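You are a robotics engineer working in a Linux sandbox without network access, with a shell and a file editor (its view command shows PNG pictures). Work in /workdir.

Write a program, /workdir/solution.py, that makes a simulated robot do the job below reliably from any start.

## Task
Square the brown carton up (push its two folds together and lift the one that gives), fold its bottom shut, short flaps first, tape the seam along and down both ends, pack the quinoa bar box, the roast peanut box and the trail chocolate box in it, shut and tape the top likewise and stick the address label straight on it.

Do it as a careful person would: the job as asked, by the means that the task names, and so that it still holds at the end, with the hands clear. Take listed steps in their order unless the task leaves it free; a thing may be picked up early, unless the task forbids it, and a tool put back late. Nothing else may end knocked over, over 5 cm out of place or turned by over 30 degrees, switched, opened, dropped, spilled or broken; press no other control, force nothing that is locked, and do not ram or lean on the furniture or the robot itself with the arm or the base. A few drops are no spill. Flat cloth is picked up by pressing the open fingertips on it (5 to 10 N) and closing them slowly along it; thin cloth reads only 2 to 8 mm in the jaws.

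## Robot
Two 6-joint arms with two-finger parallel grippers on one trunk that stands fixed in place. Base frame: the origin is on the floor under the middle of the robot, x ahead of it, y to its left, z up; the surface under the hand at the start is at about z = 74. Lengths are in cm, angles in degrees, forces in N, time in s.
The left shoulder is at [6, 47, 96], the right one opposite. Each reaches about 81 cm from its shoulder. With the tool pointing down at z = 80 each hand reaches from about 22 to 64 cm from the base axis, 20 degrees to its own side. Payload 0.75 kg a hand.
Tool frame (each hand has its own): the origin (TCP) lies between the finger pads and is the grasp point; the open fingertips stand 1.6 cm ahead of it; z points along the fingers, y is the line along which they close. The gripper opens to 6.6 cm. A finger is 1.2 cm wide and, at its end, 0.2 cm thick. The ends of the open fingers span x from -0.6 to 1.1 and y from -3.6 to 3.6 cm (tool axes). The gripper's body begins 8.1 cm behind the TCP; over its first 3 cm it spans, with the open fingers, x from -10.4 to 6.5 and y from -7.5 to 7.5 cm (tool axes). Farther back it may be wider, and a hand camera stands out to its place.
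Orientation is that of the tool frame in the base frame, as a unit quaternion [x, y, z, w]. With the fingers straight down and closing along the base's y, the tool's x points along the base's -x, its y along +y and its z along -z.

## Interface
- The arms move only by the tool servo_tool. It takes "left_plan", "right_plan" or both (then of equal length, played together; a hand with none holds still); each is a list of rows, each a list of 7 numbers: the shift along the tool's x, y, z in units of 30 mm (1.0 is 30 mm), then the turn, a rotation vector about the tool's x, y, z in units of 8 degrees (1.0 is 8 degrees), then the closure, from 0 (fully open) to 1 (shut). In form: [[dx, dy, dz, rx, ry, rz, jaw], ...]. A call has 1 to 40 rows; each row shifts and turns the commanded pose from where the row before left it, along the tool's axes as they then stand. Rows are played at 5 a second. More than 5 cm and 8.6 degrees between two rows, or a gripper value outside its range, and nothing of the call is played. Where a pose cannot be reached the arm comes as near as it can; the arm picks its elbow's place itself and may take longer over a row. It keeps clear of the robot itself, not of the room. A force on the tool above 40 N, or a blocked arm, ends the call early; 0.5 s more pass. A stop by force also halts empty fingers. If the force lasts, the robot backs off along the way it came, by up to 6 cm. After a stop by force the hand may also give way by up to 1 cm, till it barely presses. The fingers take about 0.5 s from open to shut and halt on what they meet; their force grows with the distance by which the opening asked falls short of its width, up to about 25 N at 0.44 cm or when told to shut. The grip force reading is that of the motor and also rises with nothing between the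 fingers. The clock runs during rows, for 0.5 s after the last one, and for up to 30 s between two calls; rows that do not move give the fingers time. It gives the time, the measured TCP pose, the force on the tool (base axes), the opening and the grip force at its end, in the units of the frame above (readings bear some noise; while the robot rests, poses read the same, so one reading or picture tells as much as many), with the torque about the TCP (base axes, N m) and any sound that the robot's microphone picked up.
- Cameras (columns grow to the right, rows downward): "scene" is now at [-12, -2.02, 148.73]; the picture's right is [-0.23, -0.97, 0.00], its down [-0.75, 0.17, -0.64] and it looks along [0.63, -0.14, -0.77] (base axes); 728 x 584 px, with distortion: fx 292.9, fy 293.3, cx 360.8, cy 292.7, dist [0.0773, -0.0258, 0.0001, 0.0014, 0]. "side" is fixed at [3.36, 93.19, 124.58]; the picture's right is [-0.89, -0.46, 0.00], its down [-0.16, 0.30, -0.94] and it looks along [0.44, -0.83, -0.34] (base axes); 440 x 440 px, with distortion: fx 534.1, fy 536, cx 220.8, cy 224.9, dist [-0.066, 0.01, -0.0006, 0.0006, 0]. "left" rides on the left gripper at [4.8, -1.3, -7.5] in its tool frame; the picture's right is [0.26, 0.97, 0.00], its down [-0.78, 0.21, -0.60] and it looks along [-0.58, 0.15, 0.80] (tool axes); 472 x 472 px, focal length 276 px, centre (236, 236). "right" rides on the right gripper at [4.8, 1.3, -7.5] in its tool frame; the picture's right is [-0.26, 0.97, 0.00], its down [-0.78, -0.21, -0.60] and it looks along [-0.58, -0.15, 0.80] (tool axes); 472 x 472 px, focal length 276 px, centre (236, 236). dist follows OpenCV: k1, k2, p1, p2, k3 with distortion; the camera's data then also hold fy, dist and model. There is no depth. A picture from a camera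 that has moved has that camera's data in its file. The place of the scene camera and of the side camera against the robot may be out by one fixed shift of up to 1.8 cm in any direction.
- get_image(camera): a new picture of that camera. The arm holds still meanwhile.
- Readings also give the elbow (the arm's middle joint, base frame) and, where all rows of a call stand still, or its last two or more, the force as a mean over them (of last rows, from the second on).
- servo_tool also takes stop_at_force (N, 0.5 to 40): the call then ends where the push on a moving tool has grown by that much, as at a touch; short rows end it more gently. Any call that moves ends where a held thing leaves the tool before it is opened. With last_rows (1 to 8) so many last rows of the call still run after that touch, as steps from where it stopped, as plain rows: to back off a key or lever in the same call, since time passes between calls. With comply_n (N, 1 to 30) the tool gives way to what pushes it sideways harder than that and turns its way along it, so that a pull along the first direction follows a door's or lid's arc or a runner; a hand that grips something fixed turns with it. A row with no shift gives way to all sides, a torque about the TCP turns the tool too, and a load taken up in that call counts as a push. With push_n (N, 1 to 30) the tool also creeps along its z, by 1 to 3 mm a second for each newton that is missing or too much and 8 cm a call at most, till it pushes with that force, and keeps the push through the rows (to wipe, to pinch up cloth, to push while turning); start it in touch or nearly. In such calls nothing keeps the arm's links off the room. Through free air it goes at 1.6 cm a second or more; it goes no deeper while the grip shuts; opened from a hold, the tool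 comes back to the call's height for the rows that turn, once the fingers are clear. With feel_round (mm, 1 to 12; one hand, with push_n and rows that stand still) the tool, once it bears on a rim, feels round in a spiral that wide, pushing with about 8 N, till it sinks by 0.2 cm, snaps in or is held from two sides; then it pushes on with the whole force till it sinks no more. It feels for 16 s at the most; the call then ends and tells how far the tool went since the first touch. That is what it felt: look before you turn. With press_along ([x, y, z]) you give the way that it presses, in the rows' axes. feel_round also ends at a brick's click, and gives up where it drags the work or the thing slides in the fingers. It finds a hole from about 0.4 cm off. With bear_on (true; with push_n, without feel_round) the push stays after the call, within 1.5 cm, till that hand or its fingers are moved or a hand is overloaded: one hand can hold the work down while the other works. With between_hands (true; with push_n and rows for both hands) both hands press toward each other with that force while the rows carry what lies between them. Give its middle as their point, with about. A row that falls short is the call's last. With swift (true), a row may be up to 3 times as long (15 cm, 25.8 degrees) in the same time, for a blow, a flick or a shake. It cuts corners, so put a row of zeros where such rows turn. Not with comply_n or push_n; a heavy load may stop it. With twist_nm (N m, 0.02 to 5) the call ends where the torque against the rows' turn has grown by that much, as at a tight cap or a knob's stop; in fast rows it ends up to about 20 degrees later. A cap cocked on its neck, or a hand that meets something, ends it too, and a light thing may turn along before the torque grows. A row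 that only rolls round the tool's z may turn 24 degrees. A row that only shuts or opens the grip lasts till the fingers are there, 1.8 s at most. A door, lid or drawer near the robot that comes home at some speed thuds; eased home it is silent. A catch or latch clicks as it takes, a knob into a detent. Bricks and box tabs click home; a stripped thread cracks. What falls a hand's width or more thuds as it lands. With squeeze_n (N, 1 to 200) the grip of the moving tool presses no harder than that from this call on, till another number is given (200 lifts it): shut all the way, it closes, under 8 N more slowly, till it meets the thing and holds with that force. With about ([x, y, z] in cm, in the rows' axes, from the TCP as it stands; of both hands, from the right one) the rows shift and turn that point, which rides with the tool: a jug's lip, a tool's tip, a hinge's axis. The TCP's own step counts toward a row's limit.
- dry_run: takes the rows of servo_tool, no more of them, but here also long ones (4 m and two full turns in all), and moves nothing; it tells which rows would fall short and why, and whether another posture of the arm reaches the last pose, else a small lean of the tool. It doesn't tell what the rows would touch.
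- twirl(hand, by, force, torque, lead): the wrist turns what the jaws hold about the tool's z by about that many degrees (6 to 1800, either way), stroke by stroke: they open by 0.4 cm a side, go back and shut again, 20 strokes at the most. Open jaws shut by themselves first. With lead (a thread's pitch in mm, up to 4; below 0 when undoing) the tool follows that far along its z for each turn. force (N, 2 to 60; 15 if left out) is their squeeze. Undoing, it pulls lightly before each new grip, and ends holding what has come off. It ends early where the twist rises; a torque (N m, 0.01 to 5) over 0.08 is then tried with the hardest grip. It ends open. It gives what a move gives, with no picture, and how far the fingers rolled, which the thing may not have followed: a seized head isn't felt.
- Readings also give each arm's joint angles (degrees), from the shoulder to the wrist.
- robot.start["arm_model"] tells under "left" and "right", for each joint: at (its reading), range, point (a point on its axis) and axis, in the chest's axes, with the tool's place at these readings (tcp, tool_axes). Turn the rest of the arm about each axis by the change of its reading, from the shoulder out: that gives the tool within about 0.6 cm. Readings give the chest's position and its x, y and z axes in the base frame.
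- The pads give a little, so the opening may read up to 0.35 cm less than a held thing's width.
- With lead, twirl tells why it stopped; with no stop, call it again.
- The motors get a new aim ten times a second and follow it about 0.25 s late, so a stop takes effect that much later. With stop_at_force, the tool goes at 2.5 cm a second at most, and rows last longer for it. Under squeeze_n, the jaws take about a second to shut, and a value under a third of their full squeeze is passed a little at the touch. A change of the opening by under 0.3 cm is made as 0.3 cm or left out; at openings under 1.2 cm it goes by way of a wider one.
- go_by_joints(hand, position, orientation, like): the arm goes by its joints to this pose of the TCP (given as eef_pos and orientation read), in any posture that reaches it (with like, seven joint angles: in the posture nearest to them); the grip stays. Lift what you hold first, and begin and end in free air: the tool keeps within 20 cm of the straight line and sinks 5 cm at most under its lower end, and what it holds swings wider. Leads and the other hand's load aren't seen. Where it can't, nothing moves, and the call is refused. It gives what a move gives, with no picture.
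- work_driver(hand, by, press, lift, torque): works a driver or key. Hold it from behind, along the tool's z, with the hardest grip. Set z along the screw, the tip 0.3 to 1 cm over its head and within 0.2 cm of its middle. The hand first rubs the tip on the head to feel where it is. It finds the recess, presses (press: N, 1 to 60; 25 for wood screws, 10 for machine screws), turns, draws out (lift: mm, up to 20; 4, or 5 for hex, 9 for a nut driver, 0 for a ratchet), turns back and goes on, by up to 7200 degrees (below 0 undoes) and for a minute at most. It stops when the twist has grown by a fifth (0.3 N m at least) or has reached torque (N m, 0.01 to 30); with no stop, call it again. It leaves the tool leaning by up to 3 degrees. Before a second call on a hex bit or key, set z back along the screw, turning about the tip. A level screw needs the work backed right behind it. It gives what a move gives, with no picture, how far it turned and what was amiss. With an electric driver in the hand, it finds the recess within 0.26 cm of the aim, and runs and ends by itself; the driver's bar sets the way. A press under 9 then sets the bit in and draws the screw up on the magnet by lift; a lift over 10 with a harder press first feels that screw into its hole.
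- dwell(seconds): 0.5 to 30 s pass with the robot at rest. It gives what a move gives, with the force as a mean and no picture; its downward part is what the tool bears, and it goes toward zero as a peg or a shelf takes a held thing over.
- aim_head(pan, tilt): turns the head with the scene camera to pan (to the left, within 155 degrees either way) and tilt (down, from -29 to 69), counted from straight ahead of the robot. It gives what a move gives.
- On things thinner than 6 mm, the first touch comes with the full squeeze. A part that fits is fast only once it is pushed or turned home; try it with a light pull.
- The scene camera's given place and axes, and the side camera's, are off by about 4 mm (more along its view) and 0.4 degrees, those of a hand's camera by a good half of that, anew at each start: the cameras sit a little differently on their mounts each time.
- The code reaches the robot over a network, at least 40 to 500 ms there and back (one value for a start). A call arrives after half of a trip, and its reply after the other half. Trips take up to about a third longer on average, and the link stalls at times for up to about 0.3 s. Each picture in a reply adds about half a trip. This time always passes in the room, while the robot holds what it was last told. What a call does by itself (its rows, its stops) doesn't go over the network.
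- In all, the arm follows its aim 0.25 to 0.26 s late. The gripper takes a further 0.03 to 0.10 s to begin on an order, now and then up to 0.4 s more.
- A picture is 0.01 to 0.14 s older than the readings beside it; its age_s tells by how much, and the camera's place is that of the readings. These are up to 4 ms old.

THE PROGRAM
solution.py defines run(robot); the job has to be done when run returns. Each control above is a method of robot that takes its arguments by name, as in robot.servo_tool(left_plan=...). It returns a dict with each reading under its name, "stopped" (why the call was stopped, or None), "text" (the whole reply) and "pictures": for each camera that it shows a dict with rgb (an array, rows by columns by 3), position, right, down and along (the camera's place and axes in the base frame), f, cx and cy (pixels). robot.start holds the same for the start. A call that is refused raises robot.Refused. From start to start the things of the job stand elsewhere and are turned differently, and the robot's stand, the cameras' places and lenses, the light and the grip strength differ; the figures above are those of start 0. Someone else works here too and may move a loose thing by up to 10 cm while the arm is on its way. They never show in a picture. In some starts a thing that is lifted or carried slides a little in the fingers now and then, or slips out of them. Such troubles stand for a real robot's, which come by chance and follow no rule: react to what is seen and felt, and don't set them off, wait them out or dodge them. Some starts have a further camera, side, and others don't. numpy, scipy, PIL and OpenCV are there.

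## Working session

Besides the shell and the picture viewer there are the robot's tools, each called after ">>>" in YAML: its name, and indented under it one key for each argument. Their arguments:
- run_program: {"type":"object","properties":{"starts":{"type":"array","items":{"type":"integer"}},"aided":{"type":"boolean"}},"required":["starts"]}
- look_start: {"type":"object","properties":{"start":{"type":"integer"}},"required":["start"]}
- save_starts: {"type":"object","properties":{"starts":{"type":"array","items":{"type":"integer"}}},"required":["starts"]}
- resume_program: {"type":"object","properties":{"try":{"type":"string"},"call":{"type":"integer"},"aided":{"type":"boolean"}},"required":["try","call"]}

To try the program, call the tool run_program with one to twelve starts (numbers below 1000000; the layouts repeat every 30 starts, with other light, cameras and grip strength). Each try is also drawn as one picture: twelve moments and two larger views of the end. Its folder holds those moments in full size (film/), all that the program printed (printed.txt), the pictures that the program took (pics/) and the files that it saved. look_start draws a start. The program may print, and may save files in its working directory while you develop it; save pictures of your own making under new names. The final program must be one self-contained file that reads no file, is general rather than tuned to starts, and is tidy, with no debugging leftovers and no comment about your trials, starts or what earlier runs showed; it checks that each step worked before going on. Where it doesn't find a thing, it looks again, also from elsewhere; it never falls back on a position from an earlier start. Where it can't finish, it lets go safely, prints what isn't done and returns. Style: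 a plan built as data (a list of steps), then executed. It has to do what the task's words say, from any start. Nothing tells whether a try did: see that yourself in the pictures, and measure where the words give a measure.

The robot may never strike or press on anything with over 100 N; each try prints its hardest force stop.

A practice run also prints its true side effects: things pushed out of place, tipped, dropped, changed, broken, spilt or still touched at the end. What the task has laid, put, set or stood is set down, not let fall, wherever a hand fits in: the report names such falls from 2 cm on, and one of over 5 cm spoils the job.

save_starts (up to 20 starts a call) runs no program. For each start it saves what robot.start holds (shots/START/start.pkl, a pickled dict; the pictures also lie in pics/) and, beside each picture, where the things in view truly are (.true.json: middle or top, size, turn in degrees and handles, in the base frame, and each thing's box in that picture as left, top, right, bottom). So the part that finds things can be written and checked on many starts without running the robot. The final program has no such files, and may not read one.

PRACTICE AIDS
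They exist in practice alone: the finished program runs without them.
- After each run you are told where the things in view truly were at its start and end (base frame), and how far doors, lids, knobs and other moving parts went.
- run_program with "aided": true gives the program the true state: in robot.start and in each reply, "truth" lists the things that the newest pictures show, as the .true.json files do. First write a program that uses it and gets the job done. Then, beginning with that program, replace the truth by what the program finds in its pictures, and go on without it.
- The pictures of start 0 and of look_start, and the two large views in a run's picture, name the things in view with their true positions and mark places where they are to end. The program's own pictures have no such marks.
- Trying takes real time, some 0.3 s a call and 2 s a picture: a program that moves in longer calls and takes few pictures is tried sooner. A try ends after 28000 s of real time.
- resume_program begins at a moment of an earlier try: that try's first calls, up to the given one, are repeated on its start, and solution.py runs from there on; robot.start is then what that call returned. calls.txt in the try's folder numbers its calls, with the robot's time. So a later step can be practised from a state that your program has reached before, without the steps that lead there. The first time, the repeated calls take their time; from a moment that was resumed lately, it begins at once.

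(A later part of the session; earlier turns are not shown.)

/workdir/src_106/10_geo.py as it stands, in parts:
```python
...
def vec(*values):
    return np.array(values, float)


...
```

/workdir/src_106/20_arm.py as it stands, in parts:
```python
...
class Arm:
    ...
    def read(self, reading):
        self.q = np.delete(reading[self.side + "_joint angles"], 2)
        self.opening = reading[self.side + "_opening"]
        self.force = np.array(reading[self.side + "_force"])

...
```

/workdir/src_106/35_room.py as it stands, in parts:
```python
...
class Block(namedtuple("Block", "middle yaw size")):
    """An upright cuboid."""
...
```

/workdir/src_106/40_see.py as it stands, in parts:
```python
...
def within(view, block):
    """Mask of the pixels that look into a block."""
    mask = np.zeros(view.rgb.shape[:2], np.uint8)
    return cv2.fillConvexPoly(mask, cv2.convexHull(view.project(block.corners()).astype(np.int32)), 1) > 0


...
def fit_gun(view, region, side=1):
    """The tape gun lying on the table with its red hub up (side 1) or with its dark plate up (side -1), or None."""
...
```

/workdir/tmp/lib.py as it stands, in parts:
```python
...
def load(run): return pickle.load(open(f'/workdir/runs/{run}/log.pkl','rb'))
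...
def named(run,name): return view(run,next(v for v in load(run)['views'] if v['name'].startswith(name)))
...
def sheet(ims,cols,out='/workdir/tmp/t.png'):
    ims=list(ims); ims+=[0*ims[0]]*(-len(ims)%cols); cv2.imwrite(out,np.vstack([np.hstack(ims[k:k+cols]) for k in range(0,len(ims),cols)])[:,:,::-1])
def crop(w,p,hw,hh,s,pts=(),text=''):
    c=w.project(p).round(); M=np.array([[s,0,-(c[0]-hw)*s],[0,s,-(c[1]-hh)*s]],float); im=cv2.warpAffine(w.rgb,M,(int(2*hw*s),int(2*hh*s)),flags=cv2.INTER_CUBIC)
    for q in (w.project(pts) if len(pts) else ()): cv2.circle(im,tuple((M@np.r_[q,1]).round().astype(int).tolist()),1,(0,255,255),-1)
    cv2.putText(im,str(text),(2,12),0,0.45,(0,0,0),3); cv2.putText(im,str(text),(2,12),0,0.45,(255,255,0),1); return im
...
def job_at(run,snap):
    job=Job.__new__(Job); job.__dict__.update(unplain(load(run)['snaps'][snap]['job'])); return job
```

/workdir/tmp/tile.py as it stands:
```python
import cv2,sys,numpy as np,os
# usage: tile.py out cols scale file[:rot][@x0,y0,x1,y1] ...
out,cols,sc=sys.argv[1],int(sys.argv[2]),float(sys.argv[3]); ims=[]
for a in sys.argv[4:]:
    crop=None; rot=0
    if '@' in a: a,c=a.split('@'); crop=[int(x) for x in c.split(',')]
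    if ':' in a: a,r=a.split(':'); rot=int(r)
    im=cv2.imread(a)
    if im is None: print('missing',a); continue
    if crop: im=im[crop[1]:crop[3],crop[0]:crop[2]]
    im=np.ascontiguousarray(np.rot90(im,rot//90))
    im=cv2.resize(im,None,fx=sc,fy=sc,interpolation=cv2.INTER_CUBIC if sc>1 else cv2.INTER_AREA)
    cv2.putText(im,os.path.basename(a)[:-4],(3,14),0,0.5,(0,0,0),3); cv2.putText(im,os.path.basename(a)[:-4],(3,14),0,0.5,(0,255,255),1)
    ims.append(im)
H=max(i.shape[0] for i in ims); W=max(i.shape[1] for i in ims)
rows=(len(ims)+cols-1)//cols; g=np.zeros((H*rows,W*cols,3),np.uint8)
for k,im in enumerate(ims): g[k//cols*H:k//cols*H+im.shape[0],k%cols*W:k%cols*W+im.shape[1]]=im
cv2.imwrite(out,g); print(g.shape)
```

```bash
cd /workdir && cat src/40_see.py src/37_poses.py
```

```text
# ---------------------------------------------------------------- fitting models to pictures

def sample(image, pixels):
    if not pixels.size:
        return np.zeros(pixels.shape[:-1] + image.shape[2:])
    flat = pixels.reshape(-1, pixels.shape[-2], 2).astype(np.float32)
    return cv2.remap(image, flat, None, cv2.INTER_LINEAR).reshape(pixels.shape[:-1] + image.shape[2:])


def blur(image, sigma):
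    return cv2.GaussianBlur(image.astype(np.float32), (0, 0), sigma)


def ramp(value, width):
    return np.clip(value / width + 0.5, 0, 1)


def climb(score, x, steps, halvings=3):
    """The nearest summit of a score, sought one coordinate at a time."""
    best = score(x)
    for scale in 0.5 ** np.arange(halvings + 1):
        for _ in range(8):
            before = best
            for step in np.diag(steps)[np.flatnonzero(steps)] * scale:
                for trial in (x + step, x - step):
                    if (value := score(trial)) > best:
                        best, x = value, trial
                        break
            if best == before:
                break
    return best, x


def edge_field(rgb):
    """Each pixel's edge, as two harmonics of its direction; dense texture counts for little."""
    light = np.log(blur(rgb, 0.6) + 12)
    light = np.dstack([light.mean(2), 2 * (light[..., 0] - light[..., 1]), light[..., 1] - light[..., 2]])
    slope = cv2.Scharr(light, -1, 1, 0) + 1j * cv2.Scharr(light, -1, 0, 1)
    tensor = ((slope / 32) ** 2).sum(2) + 1e-12
    strength, direction = np.sqrt(abs(tensor)), tensor / abs(tensor)
    strength = strength / (blur(strength, 1.5) + 0.02)
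    return np.dstack([part(strength * direction ** k) for k in (1, 2) for part in (np.real, np.imag)])


def visible_edges(view, panels):
    """Points on the edges of parallelograms that the view can see, and the harmonics of each point's edge.

    A panel that is seen edge-on counts for less, since its edges fall together.
    """
    sides = np.roll(panels, -1, 1) - panels
    shares = (np.arange(8) + 0.5)[:, None] / 8
    points = (panels[:, :, None] + sides[:, :, None] * shares).reshape(-1, 3)
    steps = np.repeat(sides.reshape(-1, 3), len(shares), 0) / len(shares)
    to_local = np.linalg.inv(np.stack([sides[:, 0], sides[:, 1], unit(np.cross(sides[:, 0], sides[:, 1]))], 1))
    ends, eye = (points - panels[:, :1]) @ to_local, (view.origin - panels[:, :1]) @ to_local
    hits = ends + (eye - ends) * (ends[..., 2:] / (ends[..., 2:] - eye[..., 2:]))
    hidden = ((ends[..., 2] * np.sign(eye[..., 2]) < -0.45) & (abs(hits[..., :2] - 0.5) < 0.5).all(2)).any(0)
    seen = ~hidden & view.holds(points)
    facing = abs(eye[:, 0, 2]) / np.linalg.norm(view.origin - panels[:, 0], axis=1)
    points, steps = points[seen], (steps * np.repeat(np.interp(facing, [0, 0.2], [0.3, 1]), 4 * len(shares))[:, None])[seen]
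    across = (view.project(points + steps / 2) - view.project(points - steps / 2)) @ [1j, -1]
    direction = (across / abs(across)) ** 2
    return points, np.stack([part(abs(across) * direction ** k) / 2 for k in (1, 2) for part in (np.real, np.imag)], 1)


def edge_score(view, field, panels, doubt):
    points, harmonics = visible_edges(view, panels)
    return (sample(field, view.project(points)) * harmonics).sum() - doubt * 2 * np.hypot(*harmonics.T[:2]).sum()


def fit_carton(view, guesses, radius, turns, front):
    """The carton that best explains the view's edges, and the share of its edges seen.

    It is sought round some guesses, on a table whose front edge is given.
    """
    field = edge_field(view.rgb)
    coarse, fine = 2.5 * (blur(field, 2) - blur(field, 7)), 1.4 * (blur(field, 0.8) - blur(field, 5))
    shifts = np.array([(x, y, 0) for x, y in product(np.arange(-radius, radius + 1), repeat=2) if np.hypot(x, y) <= radius])
    leads = []
    for guess, angle in product(guesses, turns):
        guess = guess._replace(axes=turn(Z, angle) @ guess.axes).resting(guess.middle)
        points, harmonics = visible_edges(view, guess.panels())
        scores = (sample(coarse, view.project(points + shifts[:, None])) * harmonics).sum((1, 2))
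        scores[abs(guess.middle[0] + shifts[:, 0] - front - 15) > 15] = 0
        leads.append((scores.max() - 0.3 * np.hypot(*harmonics.T[:2]).sum(), guess.resting(guess.middle + shifts[scores.argmax()])))

    def refine(lead):
        def carton(x):
            return Carton(None, turn(Z, x[2]) @ lead.axes, x[3], x[4:]).resting(x)

        def score(x, scale=fine):
            surprise = abs(x[3] - lead.wall) * (not lead.lying) + np.minimum(abs(x[4:] - lead.flaps), 60).sum() / 8
            return edge_score(view, scale, carton(x).panels(), 0.2) - surprise - 1e3 * (x[3] < 1)

        loose = lead.upper & (lead.flaps < 90)
        steps = np.r_[0.4, 0.4, 2, 2, 0 * loose]
        x = climb(partial(score, scale=coarse), np.r_[lead.middle[:2], 0, lead.wall, lead.flaps], steps, 0)[1]
        for _ in range(2):
            x = climb(score, x, steps / 2, 1)[1]
            x = max((x + angle * np.r_[lead.axes[:2, 0] * pivot * sin(1), 0, 1, np.zeros(8)]
                     for pivot in (-WIDE / 2, WIDE / 2) for angle in range(-14, 15)), key=score)
            for k in 4 + np.flatnonzero(loose):
                x = max((np.r_[x[:k], angle, x[k + 1:]] for angle in (x[k], *range(-72, 91, 3))), key=score)
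        best, x = climb(score, x, np.r_[steps[:4] / 2, 2 * loose], 2)
        return best, carton(x)

    best, found = max((refine(lead) for _, lead in sorted(leads, key=lambda lead: -lead[0])[:max(3, radius // 4)]), key=lambda fit: fit[0])
    return found, 0.2 / (1 - best / edge_score(view, fine, found.panels(), 0))


def colours(rgb):
    """Hue, saturation and brightness."""
    return cv2.split(cv2.cvtColor(blur(rgb, 0.5) / 255, cv2.COLOR_RGB2HSV))


def tinted(rgb, tint):
    """How surely each pixel has a tint, given as hue, spread of the hue and least saturation."""
    hue, saturation, brightness = colours(rgb)
    return ramp(tint[1] - abs(wrap(hue - tint[0])), 5) * ramp(saturation - tint[2], 0.1) * ramp(saturation * brightness - 0.11, 0.04)


def patches(view, mask, height, count=4):
    """Where the largest patches of a mask lie, if they are at a given height."""
    _, _, stats, centres = cv2.connectedComponentsWithStats(mask.astype(np.uint8))
    largest = [k for k in 1 + np.argsort(-stats[1:, 4])[:count] if stats[k, 4] > 25]
    return [view.on_plane(centres[k], height)[0] for k in largest]


def within(view, block):
    """Mask of the pixels that look into a block."""
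    mask = np.zeros(view.rgb.shape[:2], np.uint8)
    return cv2.fillConvexPoly(mask, cv2.convexHull(view.project(block.corners()).astype(np.int32)), 1) > 0


def cover(view, sums, points):
    """The integral of an image over the outline of a convex body, in square cm; sums is the image summed along its rows."""
    a = cv2.convexHull(view.project(points).astype(np.float32))[:, 0]
    b, top, height = np.roll(a, -1, 0), a[:, 1].min(), np.ptp(a[:, 1])
    rows = top + height * (np.arange(40) + 0.5) / 40
    shares = (rows[:, None] - a[:, 1]) / (b[:, 1] - a[:, 1] + 1e-9)
    columns, crossed = (a[:, 0] + shares * (b - a)[:, 0] - 0.5).clip(0, sums.shape[1] - 1), abs(shares - 0.5) <= 0.5
    left, right = np.where(crossed, columns, np.inf).min(1), np.where(crossed, columns, 0).max(1)
    pixel = (points.mean(0) - view.origin) @ view.axes[:, 2] / view.matrix[0, 0]
    return (sample(sums, np.c_[right, rows]) - sample(sums, np.c_[left, rows])).mean() * height * pixel ** 2


def best_fit(score, guesses, step=0.8):
    """The best block that can be had by sliding and turning one of the guesses, with its score."""
    def refine(guess):
        def moved(x):
            return guess._replace(middle=guess.middle + guess.axes @ at_height(x, 0), yaw=guess.yaw + x[2])

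        best, x = climb(lambda x: score(moved(x)), np.zeros(3), step * vec(1, 1, 8), 4)
        return best, moved(x)

    return max(map(refine, sorted(guesses, key=score)[-8:]), key=lambda fit: fit[0], default=(0.0, None))


def find_corner(view):
    """The table's near left corner, where its pale top ends."""
    xs, ys = np.arange(20, 62, 0.25), np.arange(-10, 50, 0.25)
    pale = sample(blur(view.rgb[..., 2], 0.8), view.project(np.stack(np.meshgrid(xs, ys, TABLE, indexing="ij"), -1)[:, :, 0]))
    front = np.median(np.gradient(pale, axis=0)[:90, :110], 1).argmax()
    return vec(xs[front], ys[100 + np.median(np.gradient(pale, axis=1)[front + 4:, 100:], 0).argmin()], TABLE)


def edge_length(view, spot):
    """Gives a function that tells how many cm of some panels' edges are seen, for things about as far away as a spot."""
    pixel, field = np.linalg.norm(spot - view.origin) / view.matrix[0, 0], edge_field(view.rgb)
    sigma = max(0.2 / pixel, 1)
    field = blur(field, sigma) - blur(field, 6 * sigma)
    return lambda panels: pixel * edge_score(view, field, panels, 0.1 / sigma)


def fit_box(view, name, region):
    """A small box, found by its colour within a region of the picture; None if it is not there."""
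    size, tint = BOXES[name]
    colour, (_, saturation, brightness) = tinted(view.rgb, tint) * region, colours(view.rgb)
    glare = ramp(0.2 - saturation, 0.08) * ramp(brightness - 0.6, 0.1) * region
    spots = patches(view, colour > 0.5, TABLE + 2)
    if not spots:
        return None
    sums, edges = np.cumsum(np.maximum(2 * colour, 1.3 * glare) - 1, 1), edge_length(view, spots[0])
    guesses = [Block(at_height(spot + ahead * unit(spot - view.origin), TABLE + size[way][2] / 2), yaw, size[way])
               for spot, ahead, way, yaw in product(spots, (0, 3), ([0, 1, 2], [0, 2, 1], [1, 2, 0]), range(0, 180, 20))]
    best, box = best_fit(lambda box: cover(view, sums, box.corners()) + 2 * edges(box.panels()) - 5 * (box.size[2] > size[2]), guesses)
    return box if best > 25 and cover(view, np.cumsum(colour, 1), box.corners()) > 4 else None


def fit_label(view, region):
    """The white label on its dark feeder, or None."""
    _, saturation, brightness = colours(view.rgb)
    white, dark = ramp(0.2 - saturation, 0.06) * ramp(brightness - 0.65, 0.1), ramp(0.55 - brightness, 0.1)
    spots = patches(view, (blur(white, 2) > 0.5) & region, TABLE + FEEDER[2], 6)
    if not spots:
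        return None
    whites, darks, edges = np.cumsum(white - 0.5, 1), np.cumsum(dark, 1), edge_length(view, spots[0])

    def score(label):
        corners = label.corners()
        border = cover(view, darks, feeder_of(label).corners()) - cover(view, darks, corners)
        return cover(view, whites, corners) + border / 8 + 2 * edges(corners[None, 4:])

    best, label = best_fit(score, [Block(spot - back * heading(yaw), yaw, LABEL) for spot, back, yaw in product(spots, (0, 2), range(-60, 61, 10))])
    return label if best > 42 else None


def fit_gun(view, region, side=1):
    """The tape gun lying on the table with its red hub up (side 1) or with its dark plate up (side -1), or None."""
    red, (_, saturation, brightness) = tinted(view.rgb, RED) * region, colours(view.rgb)
    reds, darks = np.cumsum([red - 0.5, ramp(0.42 - saturation, 0.1) * ramp(0.2 - abs(brightness - 0.35), 0.06) * region - 0.5], 2)
    parts = ((HANDLE, reds), (HUB, reds) if side > 0 else (PLATE, darks))
    guesses = [Block(at_height(spot - turn(Z, yaw) @ (part.mean(0) * vec(1, side, 0)), TABLE + GUN[2] / 2), yaw, GUN)
               for spot, part, yaw in product(patches(view, red > 0.5, TABLE + GUN[2]), (HUB, HANDLE), range(-180, 180, 8))]

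    def scores(gun):
        return [cover(view, sums, gun.middle + part * vec(1, side, side) @ gun.axes.T) for part, sums in parts]

    best, gun = best_fit(lambda gun: sum(scores(gun)), guesses, 0.4)
    return gun if best > (24 if side > 0 else 15) and min(scores(gun)) > 0 else None


def fit_held_gun(view, middle, axes):
    """Where the gun truly is in the hand, near where it is thought to be: its middle, its axes and how well it was seen."""
    _, saturation, brightness = colours(view.rgb)
    known = np.maximum(ramp(brightness - 0.55, 0.1), ramp(saturation - 0.4, 0.1) * ramp(brightness - 0.15, 0.05)).astype(np.float32)
    red = tinted(view.rgb, RED)

    def contrast(image, sigma):
        return np.cumsum(known * (image - blur(image * known, sigma) / (blur(known, sigma) + 1e-3)), 1)

    def placed(x):
        turned = axes @ turn(np.r_[0, x[3:]])
        return middle + axes @ (GUN_GRIP + x[:3]) - turned @ GUN_GRIP, turned

    def score(x):
        place, turned = placed(x)
        return sum(cover(view, sums, place + part @ turned.T) for part, sums in parts) - ((x / vec(1.5, 0.6, 0.6, 12, 4)) ** 2).sum()

    x = np.zeros(5)
    for sigma, step in ((9, 1.0), (3, 0.25)):
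        vivid, reds = contrast(2 * saturation.clip(0.3), sigma), contrast(red, sigma)
        parts = (ROLL, vivid), (BAND, 2 * vivid), (HUB, reds)
        x = max((x + vec(0, 0, 0, pivot * step, 0) for pivot in range(-9, 19, 3)), key=score)
        best, x = climb(score, x, step * vec(0.6, 0.6, 0.6, 2, 2), 3)
    return *placed(x), best


def taped(view, spots, across):
    """Whether tape lies at each of some spots on the seam's line: it differs in colour from the card on both sides."""
    saturation = colours(view.rgb)[1]
    card_left, left, right, card_right = sample(saturation, view.project(spots + vec(-4, -1.3, 1.3, 4)[:, None, None] * across))
    return (abs(left + right - card_left - card_right) > 0.15) & view.holds(spots)


def paler(view, patch, other):
    """Whether one flat patch has much less colour than another."""
    grid, saturation = np.array([(x, y, 0) for x, y in product(np.linspace(-0.3, 0.3, 12), repeat=2)]), colours(view.rgb)[1]
    here, there = (sample(saturation, view.project(p.middle + grid * p.size @ p.axes.T)) for p in (patch, other))
    return np.median(here) < 0.6 * np.median(there)


# ---------------------------------------------------------------- hand poses

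# A way to bear on a flap: whether it is a short one, the finger that bears (1 upper, -1 lower, 0 both abreast), the opening,
# and the fingers' pitch and their distance from the crease as the flap goes down.  Only the pads grip: a finger's back skids.
Touch = namedtuple("Touch", "short finger gap pitches levers")
HOOK = Touch(True, -1, 4.6, [50] * 4, [6] * 3)                      # folds with the lower pad
PROP = Touch(True, -1, OPEN, [55] * 4, [6] * 3)                     # backs the carton with the lower pad
TUCK = Touch(True, 0, OPEN, [15, 32, 45, 72], [6, 4.2, 3.6])        # presses a flap into the carton
ASTRIDE = Touch(False, 1, OPEN, [22, 53, 51, 51], [6, 4.6, 4.6])    # the lower finger ends on the wall and can brace it
POKE = Touch(False, 0, 0.0, [22, 31, 38, 38], [6, 4.6, 4.6])


def flap_press(side, rim, yaw, touch):
    """How a hand folds the flap on its side: gives its pose as a function of the flap's angle."""
    out = heading(yaw if touch.short else yaw - 90) * (1 if side == "left" else -1)
    half, moment = (LONG / 2, 22) if touch.short else (WIDE / 2, 30)

    def press(skew, flip, angle, share=1.0, off=0.0, radius=None, brace=0.0):
        up, normal = Z * cos(angle) - out * sin(angle), out * cos(angle) + Z * sin(angle)
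        pitch, lever = np.interp(angle, [0, 50, 90, 152], touch.pitches), np.interp(angle, [30, 100, 135], touch.levers)
        axes, lower = frame(heading(yaw_of(-out) + skew, pitch), x=-Z), heading(yaw_of(-out), pitch + 90)
        if touch.finger:
            axes = turn(lower, -skew) @ frame(heading(yaw_of(-out), pitch), y=flip * lower)
        tip = rim + out * half + up * (radius or lever) + normal * (CARD + off + 0.6 * abs(axes[:, 0] @ normal))
        push = (normal + Z * (0 if radius else 0.3 * max(cos(angle), 0))) * share * moment / lever + out * brace * moment / touch.levers[0]
        return tip_pose(tip + touch.finger * lower * touch.gap / 2, axes, touch.gap, -push)

    def room(style):
        stages = [(0, 0, 3), (0, 0, 0, 3), (25,), (50, 0, 2.5), (50,), (90,)] + [(152,)] * (touch is TUCK)
        return min(reach(side, [press(*style, *stage) for stage in stages]), 7) - abs(style[0]) / 15

    return partial(press, *max(product((0,) if touch.short else range(0, 50, 5), (1, -1)), key=room))


def flap_pinch(side, rim, yaw, angle, flip, along=0.0, skew=0.0):
    """A hand pinching the edge of the long flap on one side."""
    out = heading(yaw - 90 if side == "left" else yaw + 90)
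    up = Z * cos(angle) - out * sin(angle)
    return Pose(rim + out * (WIDE + CARD) / 2 + heading(yaw) * along + up * (FLAP - 2.2),
                frame(-up, x=flip * heading(yaw)) @ turn(Y, skew), 0.0)


def straddle(rim, yaw, up=0.0, force=0.0):
    """The left hand with a fingertip on each long flap."""
    return tip_pose(rim + heading(yaw) * 4 + Z * (0.75 + up), frame(heading(yaw + 180, 55), x=-Z), OPEN, -Z * force)


def steady(rim, yaw, up=0.0, force=0.0):
    """The left hand on the left flap, out of the tape gun's way."""
    poses = [tip_pose(rim + heading(yaw - 90) * 5.8 + heading(yaw) + Z * (0.8 + up), frame(heading(yaw + 90 + skew, 45), x=-Z), 0.0, -Z * force)
             for skew in (45, 35, 25, 15, 0)]
    return poses[max([0] + [k for k, pose in enumerate(poses) if reach("left", [shifted(pose, Z * (4 - up))]) > 6])]


def handle_grip(spot, yaw, pitch, flip=1):
    """A hand that holds the tape gun's handle from above."""
    return Pose(spot, frame(heading(yaw, pitch), y=flip * heading(yaw + 90)), 0.0)


def label_grip(label, skew, up=0.0, gap=0.0):
    """The left hand pinching a label's near edge, lifted along the arc of peeling."""
    tip = label.middle + label.axes @ vec(1.2 - LABEL[0] / 2 + min(up, 6.5) ** 2 / 21, 1.5 * sin(skew), 0.3 + up)
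    return tip_pose(tip, label.axes @ turn(Y, 17 + min(up, 4) * 2.5) @ frame(heading(-skew), y=-Z), gap)
```

```bash
cd /workdir && for s in 63 72 73; do echo == $s; sh tmp/brief.sh 106_start$s 2>&1 | tail -30; done; cat tmp/lib.py; cat tmp/brief.sh
```

```text
== 63
#107 hold L lag[ 0.1 0.2 -0.1] F[ 3. -2. -2.] R lag[-0.5 0.5 -0.7] F[-8. -9. 17.] T [41.9, -9.3, 74.2] -88.0 0 rw=135 lw=135
#111 carton [41.3 -9.9 81.8] yaw -88 wall 93 q 0.56 [] T [41.4, -9.9, 74.2] -88.0 0
#111 -- 6 stand it bottom up
#121 carton [39.2 2.3 86.5] yaw 173 wall 90 q 0.51 [ 3. 22. -3. 2.] T [39.7, 10.3, 86.6] 174.0 90 rw=90
#121 -- 7 splay the bottom's long flaps
#126 hold L lag[ 0.4 0.4 -0.2] F[ 6. -6. 1.] R lag[ 0.2 -0.2 0.1] F[ 3. 7. -0.] T [39.3, 10.1, 86.8] 175.0 90 fb=-22 bb=-21 rw=90 lw=90
#132 carton [39.2 2. 86.5] yaw 174 wall 89 q 0.54 [-6. 0. -3. 2.] T [39.6, 9.8, 86.6] 175.0 90 fb=-10 rw=90
#132 -- 8 fold the bottom's right short flap
#140 carton [44.4 -8.7 86.5] yaw 91 wall 89 q 0.60 [-12. -10. 0. -2.] T [51.8, -8.3, 86.6] 91.0 90
#152 hold L lag[-0.1 -0.2 0.4] F[ 5. -3. 2.] R lag[ 0. 0. -0.] F[1. 0. 5.] T [51.7, -8.1, 86.6] 91.0 90 lb=88 fb=-10 bb=-9 lw=89 rw=89
#156 carton [44.4 -8.5 86.5] yaw 90 wall 89 q 0.63 [-12. -10. 2. 52.] T [51.8, -8.2, 86.6] 91.0 90
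#156 -- 9 fold the bottom's left short flap
#168 hold L lag[-0.2 -0.1 -0.1] F[ 1. -2. 5.] R lag[-0.3 0.1 0.1] F[ 4. -1. 3.] T [52.1, -8.3, 86.6] 92.0 90 lb=62 rb=88 lw=88 bb=-9 fb=-10 rw=88
#172 carton [44.6 -8.5 86.5] yaw 90 wall 89 q 0.73 [-12. -10. 56. 53.] T [52.0, -8.1, 86.6] 92.0 90
#172 -- 10 press the bottom's short flaps down
#184 hold L lag[-0.1 0.6 -0.5] F[ 7. -15. 3.] R lag[ 0.1 -0.6 -0.5] F[4. 9. 5.] T [51.7, -8.0, 86.6] 92.0 90 lb=152 rb=151 lw=89 rw=89 fb=-10 bb=-9
#188 carton [44.4 -8.4 86.5] yaw 91 wall 89 q 0.70 [-12. -10. 98. 91.] T [51.8, -7.9, 86.6] 92.0 90
#188 -- 11 turn the carton for taping the bottom
#196 carton [ 42.1 -12.3 86.5] yaw 138 wall 88 q 0.68 [-10. -10. 18. 96.] T [47.1, -6.3, 86.6] 139.0 90 bb=-9
#196 -- 12 fold the bottom's long flaps
#219 hold L lag[ 0. 0. -0.3] F[-2. 1. 12.] R lag[-0.1 0.1 -0. ] F[1. 1. 3.] T [47.1, -6.3, 86.6] 139.0 90 fb=90 bb=90 rb=91 lb=92 rw=88 lw=88
#223 carton [ 42.3 -12.1 86.5] yaw 139 wall 87 q 0.65 [55. 51. 89. 94.] T [47.3, -6.1, 86.6] 140.0 90
#223 -- 13 tape the bottom
#234 TROUBLE the move was stopped: stopped in row 6 (right hand): the held thing left the tool; the commanded pose is now the measured one [('tape', '
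#242 carton [ 42. -11.9 86.5] yaw 139 wall 87 q 0.65 [56. 52. 88. 94.] T [47.0, -5.9, 86.6] 139.0 90
#253 TROUBLE the move was stopped: stopped in row 18 (right hand): the held thing left the tool; the commanded pose is now the measured one [('tape', 
#260 carton [ 41.8 -11.5 86.5] yaw 139 wall 87 q 0.65 [55. 52. 88. 94.] T [46.8, -5.5, 86.6] 140.0 90
#268 TROUBLE the tape gun was not found [('carry_out', 'action(job, *arguments)'), ('lay_gun_ready', '(gun, side), home = self.find_gun(), self.home')
#275 carton [ 41.9 -11.5 86.5] yaw 139 wall 87 q 0.66 [56. 51. 88. 94.] T [46.8, -5.5, 86.6] 140.0 90
#283 TROUBLE the tape gun was not found [('carry_out', 'action(job, *arguments)'), ('lay_gun_ready', '(gun, side), home = self.find_gun(), self.home')
== 72
#111 -- 6 stand it bottom up
#121 carton [38.8 2.3 86.5] yaw 173 wall 89 q 0.49 [ 3. 5. -3. 3.] T [39.3, 9.9, 86.6] 173.0 90 rw=90
#121 -- 7 splay the bottom's long flaps
#126 hold L lag[0.4 0.6 0. ] F[ 5. -6. -0.] R lag[ 0.3 -0.2 -0. ] F[4. 6. 0.] T [39.0, 9.8, 86.7] 174.0 90 fb=-22 bb=-21 rw=88 lw=88
#132 carton [38.9 2.2 86.5] yaw 174 wall 86 q 0.50 [-11. -0. -3. 2.] T [39.4, 9.6, 86.6] 174.0 90 fb=-10 rw=89
#132 -- 8 fold the bottom's right short flap
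#140 carton [44.1 -8.7 86.5] yaw 89 wall 88 q 0.54 [-10. -11. 0. -2.] T [51.3, -9.1, 86.6] 89.0 90
#152 hold L lag[ 0. -0.1 1.1] F[ 0. -2. -1.] R lag[ 0.1 -0.1 -0.1] F[2. 1. 4.] T [51.4, -8.5, 86.6] 90.0 90 lb=89 fb=-10 bb=-9 rw=88 lw=88
#156 carton [44.2 -8.4 86.5] yaw 90 wall 87 q 0.63 [-10. -10. 2. 54.] T [51.4, -8.5, 86.6] 90.0 90
#156 -- 9 fold the bottom's left short flap
#168 hold L lag[-0.2 -0.1 0.2] F[ 2. -1. 4.] R lag[0. 0.1 0.2] F[-0. -2. 1.] T [51.4, -8.5, 86.6] 92.0 90 lb=63 rb=90 lw=88 fb=-9 bb=-9 rw=88
#172 carton [44.2 -8.4 86.5] yaw 91 wall 88 q 0.66 [-10. -10. 58. 54.] T [51.4, -8.5, 86.6] 92.0 90
#172 -- 10 press the bottom's short flaps down
#184 hold L lag[ 0.3 0.6 -0.6] F[ 6. -16. 4.] R lag[ 0.4 -0.6 -0.4] F[ 4. 11. 6.] T [51.0, -8.1, 86.6] 92.0 90 lb=151 rb=151 lw=89 rw=89 fb=-9 bb=-9 b
#188 carton [44. -8.2 86.5] yaw 90 wall 90 q 0.68 [ -8. -10. 90. 98.] T [51.2, -8.1, 86.6] 92.0 90
#188 -- 11 turn the carton for taping the bottom
#196 carton [ 42.1 -12.2 86.5] yaw 138 wall 88 q 0.65 [ -7. -10. 18. 96.] T [47.0, -6.6, 86.6] 138.0 90 bb=-10
#196 -- 12 fold the bottom's long flaps
#219 hold L lag[-4.3 -3. 0.8] F[ 0. 7. 12.] R lag[-0. 0.1 0. ] F[-2. -4. 5.] T [47.5, -7.1, 86.6] 139.0 90 bb=90 fb=16 rb=91 lb=91 rw=87 bt=7 lw=87
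#223 carton [ 41.3 -14.4 86.5] yaw 136 wall 87 q 0.62 [18. 52. 18. 94.] T [46.5, -9.1, 86.6] 136.0 90
#223 TROUBLE a flap has sprung back [('steps', 't = carry_out(job, actions)'), ('carry_out', 'action(job, *arguments)'), ('fold_long', 'self.check_fla
#230 carton [ 41.3 -14.4 86.5] yaw 136 wall 87 q 0.64 [18. 52. 94. 95.] T [46.5, -9.1, 86.6] 136.0 90
#238 carton [ 42.2 -12. 86.5] yaw 138 wall 87 q 0.62 [18. 50. 94. 94.] T [47.3, -6.4, 86.6] 139.0 90
#241 TROUBLE a flap is stuck [('carry_out', 'action(job, *arguments)'), ('fold_long', 'self.fold_upright(paths, first, second, 3.0)'), ('fold_upright'
#248 carton [ 40.5 -13.9 86.5] yaw 140 wall 88 q 0.64 [18. 52. 92. 94.] T [45.3, -8.2, 86.6] 140.0 90
#256 carton [ 42.6 -11.8 86.5] yaw 138 wall 87 q 0.60 [18. 50. 94. 94.] T [47.7, -6.3, 86.6] 138.0 90
#269 TROUBLE a flap is stuck [('steps', 't = carry_out(job, actions)'), ('carry_out', 'action(job, *arguments)'), ('fold_long', 'self.break_crease(pat
#276 carton [ 36.9 -17.3 86.5] yaw 150 wall 87 q 0.60 [36. 52. 14. 94.] T [40.8, -10.9, 86.6] 149.0 90 bb=53
#284 carton [ 39.1 -13.7 86.5] yaw 128 wall 90 q 0.67 [12. 50. 93. 93.] T [44.9, -8.8, 86.6] 128.0 90
#284 TROUBLE the carton did not come along [('dev', 'steps(job, int(FROM) if SNAP else 0)'), ('steps', 't = carry_out(job, actions)'), ('carry_out', '
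== 73
#0 -- 0 line up the cameras with the arms
#27 cal (2796, 3348)
#28 -- 1 find the things
#31 carton [ 48.3 -40.5 74.5] yaw -116 wall 1 q 0.37 [] 
#39 TROUBLE the address label was not found [('carry_out', 'action(job, *arguments)'), ('take_stock', 'self.find_label()'), ('find_label', 'label = se
#48 carton [ 48.3 -40.5 74.5] yaw -116 wall 1 q 0.37 [] 
#52 -- 2 move the roast peanut box out of the way
#64 -- 3 move the quinoa bar box out of the way
#100 TROUBLE the quinoa bar box could not be picked up [('steps', 't = carry_out(job, actions)'), ('carry_out', 'action(job, *arguments)'), ('set_asid
#142 TROUBLE the quinoa bar box could not be picked up [('steps', 't = carry_out(job, actions)'), ('carry_out', 'action(job, *arguments)'), ('set_asid
#184 TROUBLE the quinoa bar box could not be picked up [('steps', 't = carry_out(job, actions)'), ('carry_out', 'action(job, *arguments)'), ('set_asid
#226 TROUBLE the quinoa bar box could not be picked up [('steps', 't = carry_out(job, actions)'), ('carry_out', 'action(job, *arguments)'), ('set_asid
import pickle,glob,sys,os,numpy as np,cv2
np.set_printoptions(precision=1,suppress=True,linewidth=200)
exec(''.join(open(f).read() for f in sorted(glob.glob('/workdir/src/[0-8]*.py'))))
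def load(run): return pickle.load(open(f'/workdir/runs/{run}/log.pkl','rb'))
def view(run,v):
    w=View.__new__(View); w.rgb=cv2.imread(f'/workdir/runs/{run}/'+v['name'])[:,:,::-1].copy(); w.arm=None
    w.matrix,w.dist,w.origin,w.axes=v['matrix'],v['dist'],v['origin'],v['axes']; w.meta=v; return w
def named(run,name): return view(run,next(v for v in load(run)['views'] if v['name'].startswith(name)))
import json
STARTS=sorted(int(s) for s in os.listdir('/workdir/shots'))
def shot(s,cam='scene'):
    r=pickle.load(open(f'/workdir/shots/{s}/start.pkl','rb')); T={t['name']:t for f in glob.glob(f'/workdir/shots/{s}/pics/*.true.json') for t in json.load(open(f))['things']}
    return View(r['pictures'][cam]),T
def blk(t): return Block(vec(*t['centre']),t['yaw'],vec(*t['size']))
def sheet(ims,cols,out='/workdir/tmp/t.png'):
    ims=list(ims); ims+=[0*ims[0]]*(-len(ims)%cols); cv2.imwrite(out,np.vstack([np.hstack(ims[k:k+cols]) for k in range(0,len(ims),cols)])[:,:,::-1])
def crop(w,p,hw,hh,s,pts=(),text=''):
    c=w.project(p).round(); M=np.array([[s,0,-(c[0]-hw)*s],[0,s,-(c[1]-hh)*s]],float); im=cv2.warpAffine(w.rgb,M,(int(2*hw*s),int(2*hh*s)),flags=cv2.INTER_CUBIC)
    for q in (w.project(pts) if len(pts) else ()): cv2.circle(im,tuple((M@np.r_[q,1]).round().astype(int).tolist()),1,(0,255,255),-1)
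    cv2.putText(im,str(text),(2,12),0,0.45,(0,0,0),3); cv2.putText(im,str(text),(2,12),0,0.45,(255,255,0),1); return im
def unplain(d):
    f = lambda v: globals()[v[0]](*map(f, v[1:])) if isinstance(v, tuple) and v and isinstance(v[0], str) and v[0][0].isupper() else {k: f(x) for k, x in v.items()} if isinstance(v, dict) else [f(x) for x in v] if isinstance(v, list) else v
    return {k: f(v) for k, v in d.items()}
def job_at(run,snap):
    job=Job.__new__(Job); job.__dict__.update(unplain(load(run)['snaps'][snap]['job'])); return job
# brief.sh RUN: notes without repeated carton sightings
awk '{k=$2=="carton"?"c":"o"; if (k=="c" && p=="c" && substr($1,2)-n<2) {n=substr($1,2); next} if ($2!="--") {p=k; n=substr($1,2)} print}' runs/$1/notes.txt | grep -v "carton.*90. 90. 90. 90" | sed -e 's/  */ /g' | cut -c1-${2:-150}
```

```bash
cd /workdir && R=runs/106_start63 && python3 tmp/tile.py tmp/a.png 3 1 $R/228s.png@200,120,620,440 $R/235strouble.png@200,120,620,440 $R/242s.png@200,120,620,440 $R/247s.png@200,120,620,440 $R/254strouble.png@200,120,620,440 $R/260s.png@200,120,620,440; sed -n 225,262p $R/calls.txt
```

```text
(640, 1260, 3)
225 588.1 s servo_tool
226 591.1 s servo_tool
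227 591.2 s get_image
228 591.9 s get_image
229 599.6 s servo_tool
230 599.8 s get_image
231 602.8 s servo_tool
232 604.8 s servo_tool
233 606.0 s servo_tool
234 608.4 s servo_tool
235 608.5 s get_image
236 609.4 s servo_tool
237 611.2 s servo_tool
238 616.6 s servo_tool
239 618.7 s servo_tool
240 627.3 s servo_tool
241 628.3 s servo_tool
242 628.5 s get_image
243 630.3 s get_image
244 636.1 s servo_tool
245 639.1 s servo_tool
246 639.2 s get_image
247 639.9 s get_image
248 647.6 s servo_tool
249 647.8 s get_image
250 650.6 s servo_tool
251 652.7 s servo_tool
252 654.0 s servo_tool
253 658.9 s servo_tool
254 659.0 s get_image
255 659.9 s servo_tool
256 661.8 s servo_tool
257 667.2 s servo_tool
258 669.2 s servo_tool
259 677.3 s servo_tool
260 677.4 s get_image
261 679.2 s get_image
262 679.9 s get_image
```

View /workdir/tmp/a.png

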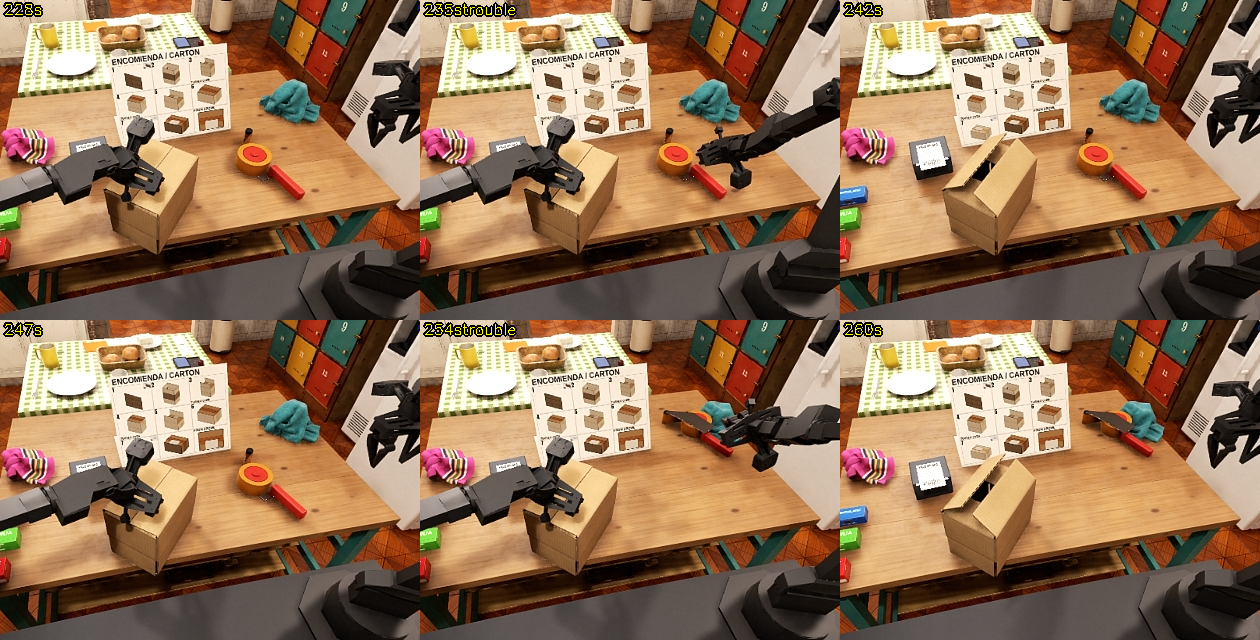

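```bash
cd /workdir && cat src/35_room.py && cat > tmp/x.py <<'E'
exec(open('/workdir/tmp/lib.py').read())
run='106_start63'
job=job_at(run,13); print(job.corner, job.home)
w=named(run,'261s')
for side in (1,-1):
    print(side, fit_gun(w, within(w, Block(job.corner + vec(30, -55, 2), 0, vec(60, 110, 4))), side))
L=load(run); print(L.keys()); 
sheet([crop(w,vec(70,-65,75),50,40,6), cv2.resize(named(run,'267r').rgb,(600,480))],2)
E
python3 tmp/x.py
```

```text
# ---------------------------------------------------------------- things and clearance

SQUARE = np.array([[-1, -1], [1, -1], [1, 1], [-1, 1]])


class Block(namedtuple("Block", "middle yaw size")):
    """An upright cuboid."""

    @property
    def axes(self):
        return turn(Z, self.yaw)

    def corners(self):
        signs = np.array([[x, y, z] for z in (-1, 1) for x, y in SQUARE])
        return self.middle + signs * self.size / 2 @ self.axes.T

    def panels(self):
        return self.corners()[[[4, 5, 6, 7], [0, 1, 5, 4], [1, 2, 6, 5], [2, 3, 7, 6], [3, 0, 4, 7]], :]

    def distance(self, points):
        out = abs((points - self.middle) @ self.axes) - self.size / 2
        return np.linalg.norm(out.clip(0), axis=-1) + out.max(-1).clip(None, 0)


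TABLETOP = Block(vec(60, 0, TABLE - 5), 0, vec(200, 300, 10))
TRUNK = Block(vec(8.3, 0, 78.5), 0, vec(20, 120, 10))


def hand_points(pose):
    """Points on the skin of a hand: fingers, rail, both cameras and the wrist."""
    points = [(0.2 + x * (0.6 + 0.2 * d), y * (pose.gap / 2 + 0.3 + 0.2 * d), TIP - d)
              for d in np.arange(0, 9.8, 0.8) for x in (-1, 0, 1) for y in (-1, 1)]
    for xs, ys, zs in (((-2, 2), np.linspace(-7.5, 7.5, 9), (-8.1, -11.1)), ((3.5, 6.5), (-3, 0, 3), (-7.2, -10)),
                       ((-6.5, -8.5, -10.4), (-2.2, 0, 2.2), (-8.1, -13)), ((-3, 3), (-3, 3), (-14, -17, -20, -23))):
        points += [(x, y, z) for x in xs for y in ys for z in zs]
    return pose.p + np.array(points) @ pose.axes.T


def clearance(poses, blocks):
    points = np.vstack([hand_points(pose) for pose in poses])
    return min(block.distance(points).min() for block in blocks)


def reach(side, poses):
    return min(margin(side, *pose[:2]) for pose in poses)


def shifted(pose, by, gap=None):
    return Pose(pose.p + by, pose.axes, pose.gap if gap is None else gap)


def backed(pose, by, gap=None):
    return shifted(pose, -by * pose.axes[:, 2], gap)


def disc(centre, radius):
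    return np.array([centre + radius * heading(angle) for angle in range(0, 360, 15)])


RED, GREEN, BLUE = (358, 17, 0.22), (105, 42, 0.15), (218, 22, 0.35)
BOXES = {"roast peanut box": (vec(7.5, 5.2, 4.0), RED), "quinoa bar box": (vec(9.0, 4.8, 3.8), GREEN),
         "trail chocolate box": (vec(10.0, 4.5, 3.0), BLUE)}
LABEL, FEEDER = vec(11.4, 7.6, 0), vec(11.8, 12, 7.5)

# The tape gun in its own axes: from the handle toward the roller, across, and along the roller.
GUN, GUN_GRIP, ROLLER, ROLLER_RADIUS = vec(30.7, 12.5, 5.8), vec(-4.3, -1.8, -1), vec(14.15, -5.05, 0), 1.2
HANDLE = Block(vec(-8.9, -1.75, 0), 0, vec(12.9, 2.2, 3)).corners()
HUB = disc(vec(3.45, 0.87, 2.5), 3.6)
ROLL = np.r_[disc(vec(3.45, 0.87, 2.4), 5.5), disc(vec(3.45, 0.87, -2.4), 5.5)]
PLATE = np.array([(u, v, -2.8) for u, v in ((-3.2, 1.2), (6.5, 1.2), (14.3, -5.2), (14.3, -6.3), (-3.2, -3.9))])
BAND = np.array([(u, v, w) for u, v in ((10.3, -0.6), (13.2, -6), (14.2, -6.3), (15.3, -5.3)) for w in (-2.4, 2.4)])


def feeder_of(label):
    return Block(label.middle + label.axes @ vec(2.8, 0, -FEEDER[2] / 2), label.yaw, FEEDER)


LONG, WIDE, DEEP, FLAP, CARD = 22.0, 15.0, 10.0, 7.5, 0.35


class Carton(namedtuple("Carton", "middle axes wall flaps", defaults=(90, np.zeros(8)))):
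    """The carton: its axes run along the seam, across the seam and toward the bottom.

    wall is the angle between its walls, 90 when square.  flaps are the angles by which the flaps are folded in:
    two long and two short ones at the bottom, then the same at the top.
    """

    @property
    def lying(self):
        return abs(self.axes[2, 1]) > 0.7

    @property
    def upper(self):
        """Which of the flaps are uppermost."""
        return np.repeat([self.axes[2, 2] > 0.7, self.axes[2, 2] < -0.7], 4)

    @property
    def seam(self):
        """The middle of the upper rim and the direction of the seam."""
        return self.middle + Z * DEEP / 2, wrap(yaw_of(self.axes[:, 0]) - 130, 180) + 130

    def block(self):
        yaw = yaw_of(self.axes[:, int(abs(self.axes[2, 0]) > 0.7)])
        corners = self.panels().reshape(-1, 3) @ turn(Z, yaw)
        return Block(turn(Z, yaw) @ (corners.min(0) + corners.max(0)) / 2, yaw, np.ptp(corners, axis=0))

    def holds(self, pose):
        return Pose(self.middle + self.axes @ pose.p, self.axes @ pose.axes, pose.gap, self.axes @ pose.push)

    def panels(self):
        """The corners of the outer faces of its walls and flaps."""
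        long, short = X * LONG / 2, heading(self.wall) * WIDE / 2
        halves, middles = np.array([long, -long, short, -short] * 2), np.array([-short, short, long, -long] * 2)
        out, up = unit(np.cross(halves, Z)), np.repeat([Z, -Z], 4, 0)
        angles = np.reshape(self.flaps, (8, 1))
        along, normals = up * cos(angles) - out * sin(angles), out * cos(angles) + up * sin(angles)
        centres = np.r_[middles[:4] + out[:4] * CARD, middles + up * DEEP / 2 + along * FLAP / 2 + normals * CARD]
        spans = np.stack([np.r_[halves[:4] + 0.2 * unit(halves[:4]), halves - 0.1 * unit(halves)],
                          np.r_[up[:4] * DEEP / 2, along * FLAP / 2]], 1)
        return self.middle + (centres[:, None] + SQUARE @ spans) @ self.axes.T

    def resting(self, place, lift=0.0):
        """The carton moved onto the table at a place."""
        lowest = self._replace(middle=np.zeros(3)).panels()[..., 2].min()
        return self._replace(middle=at_height(place, TABLE + lift - lowest))

    def way_to(self, place, axes):
        """Stations from here to another place and turn, clear of the table."""
        spin = turn_of(axes @ self.axes.T)
        way = [self._replace(axes=turn(spin, t) @ self.axes).resting(self.middle + (place - self.middle) * t, 1.5)
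               for t in np.linspace(0, 1, 9)]
        return [self, *way, way[-1].resting(place)]Traceback (most recent call last):
  File "/workdir/tmp/x.py", line 3, in <module>
    job=job_at(run,13); print(job.corner, job.home)
  File "<string>", line 25, in job_at
KeyError: 13
```

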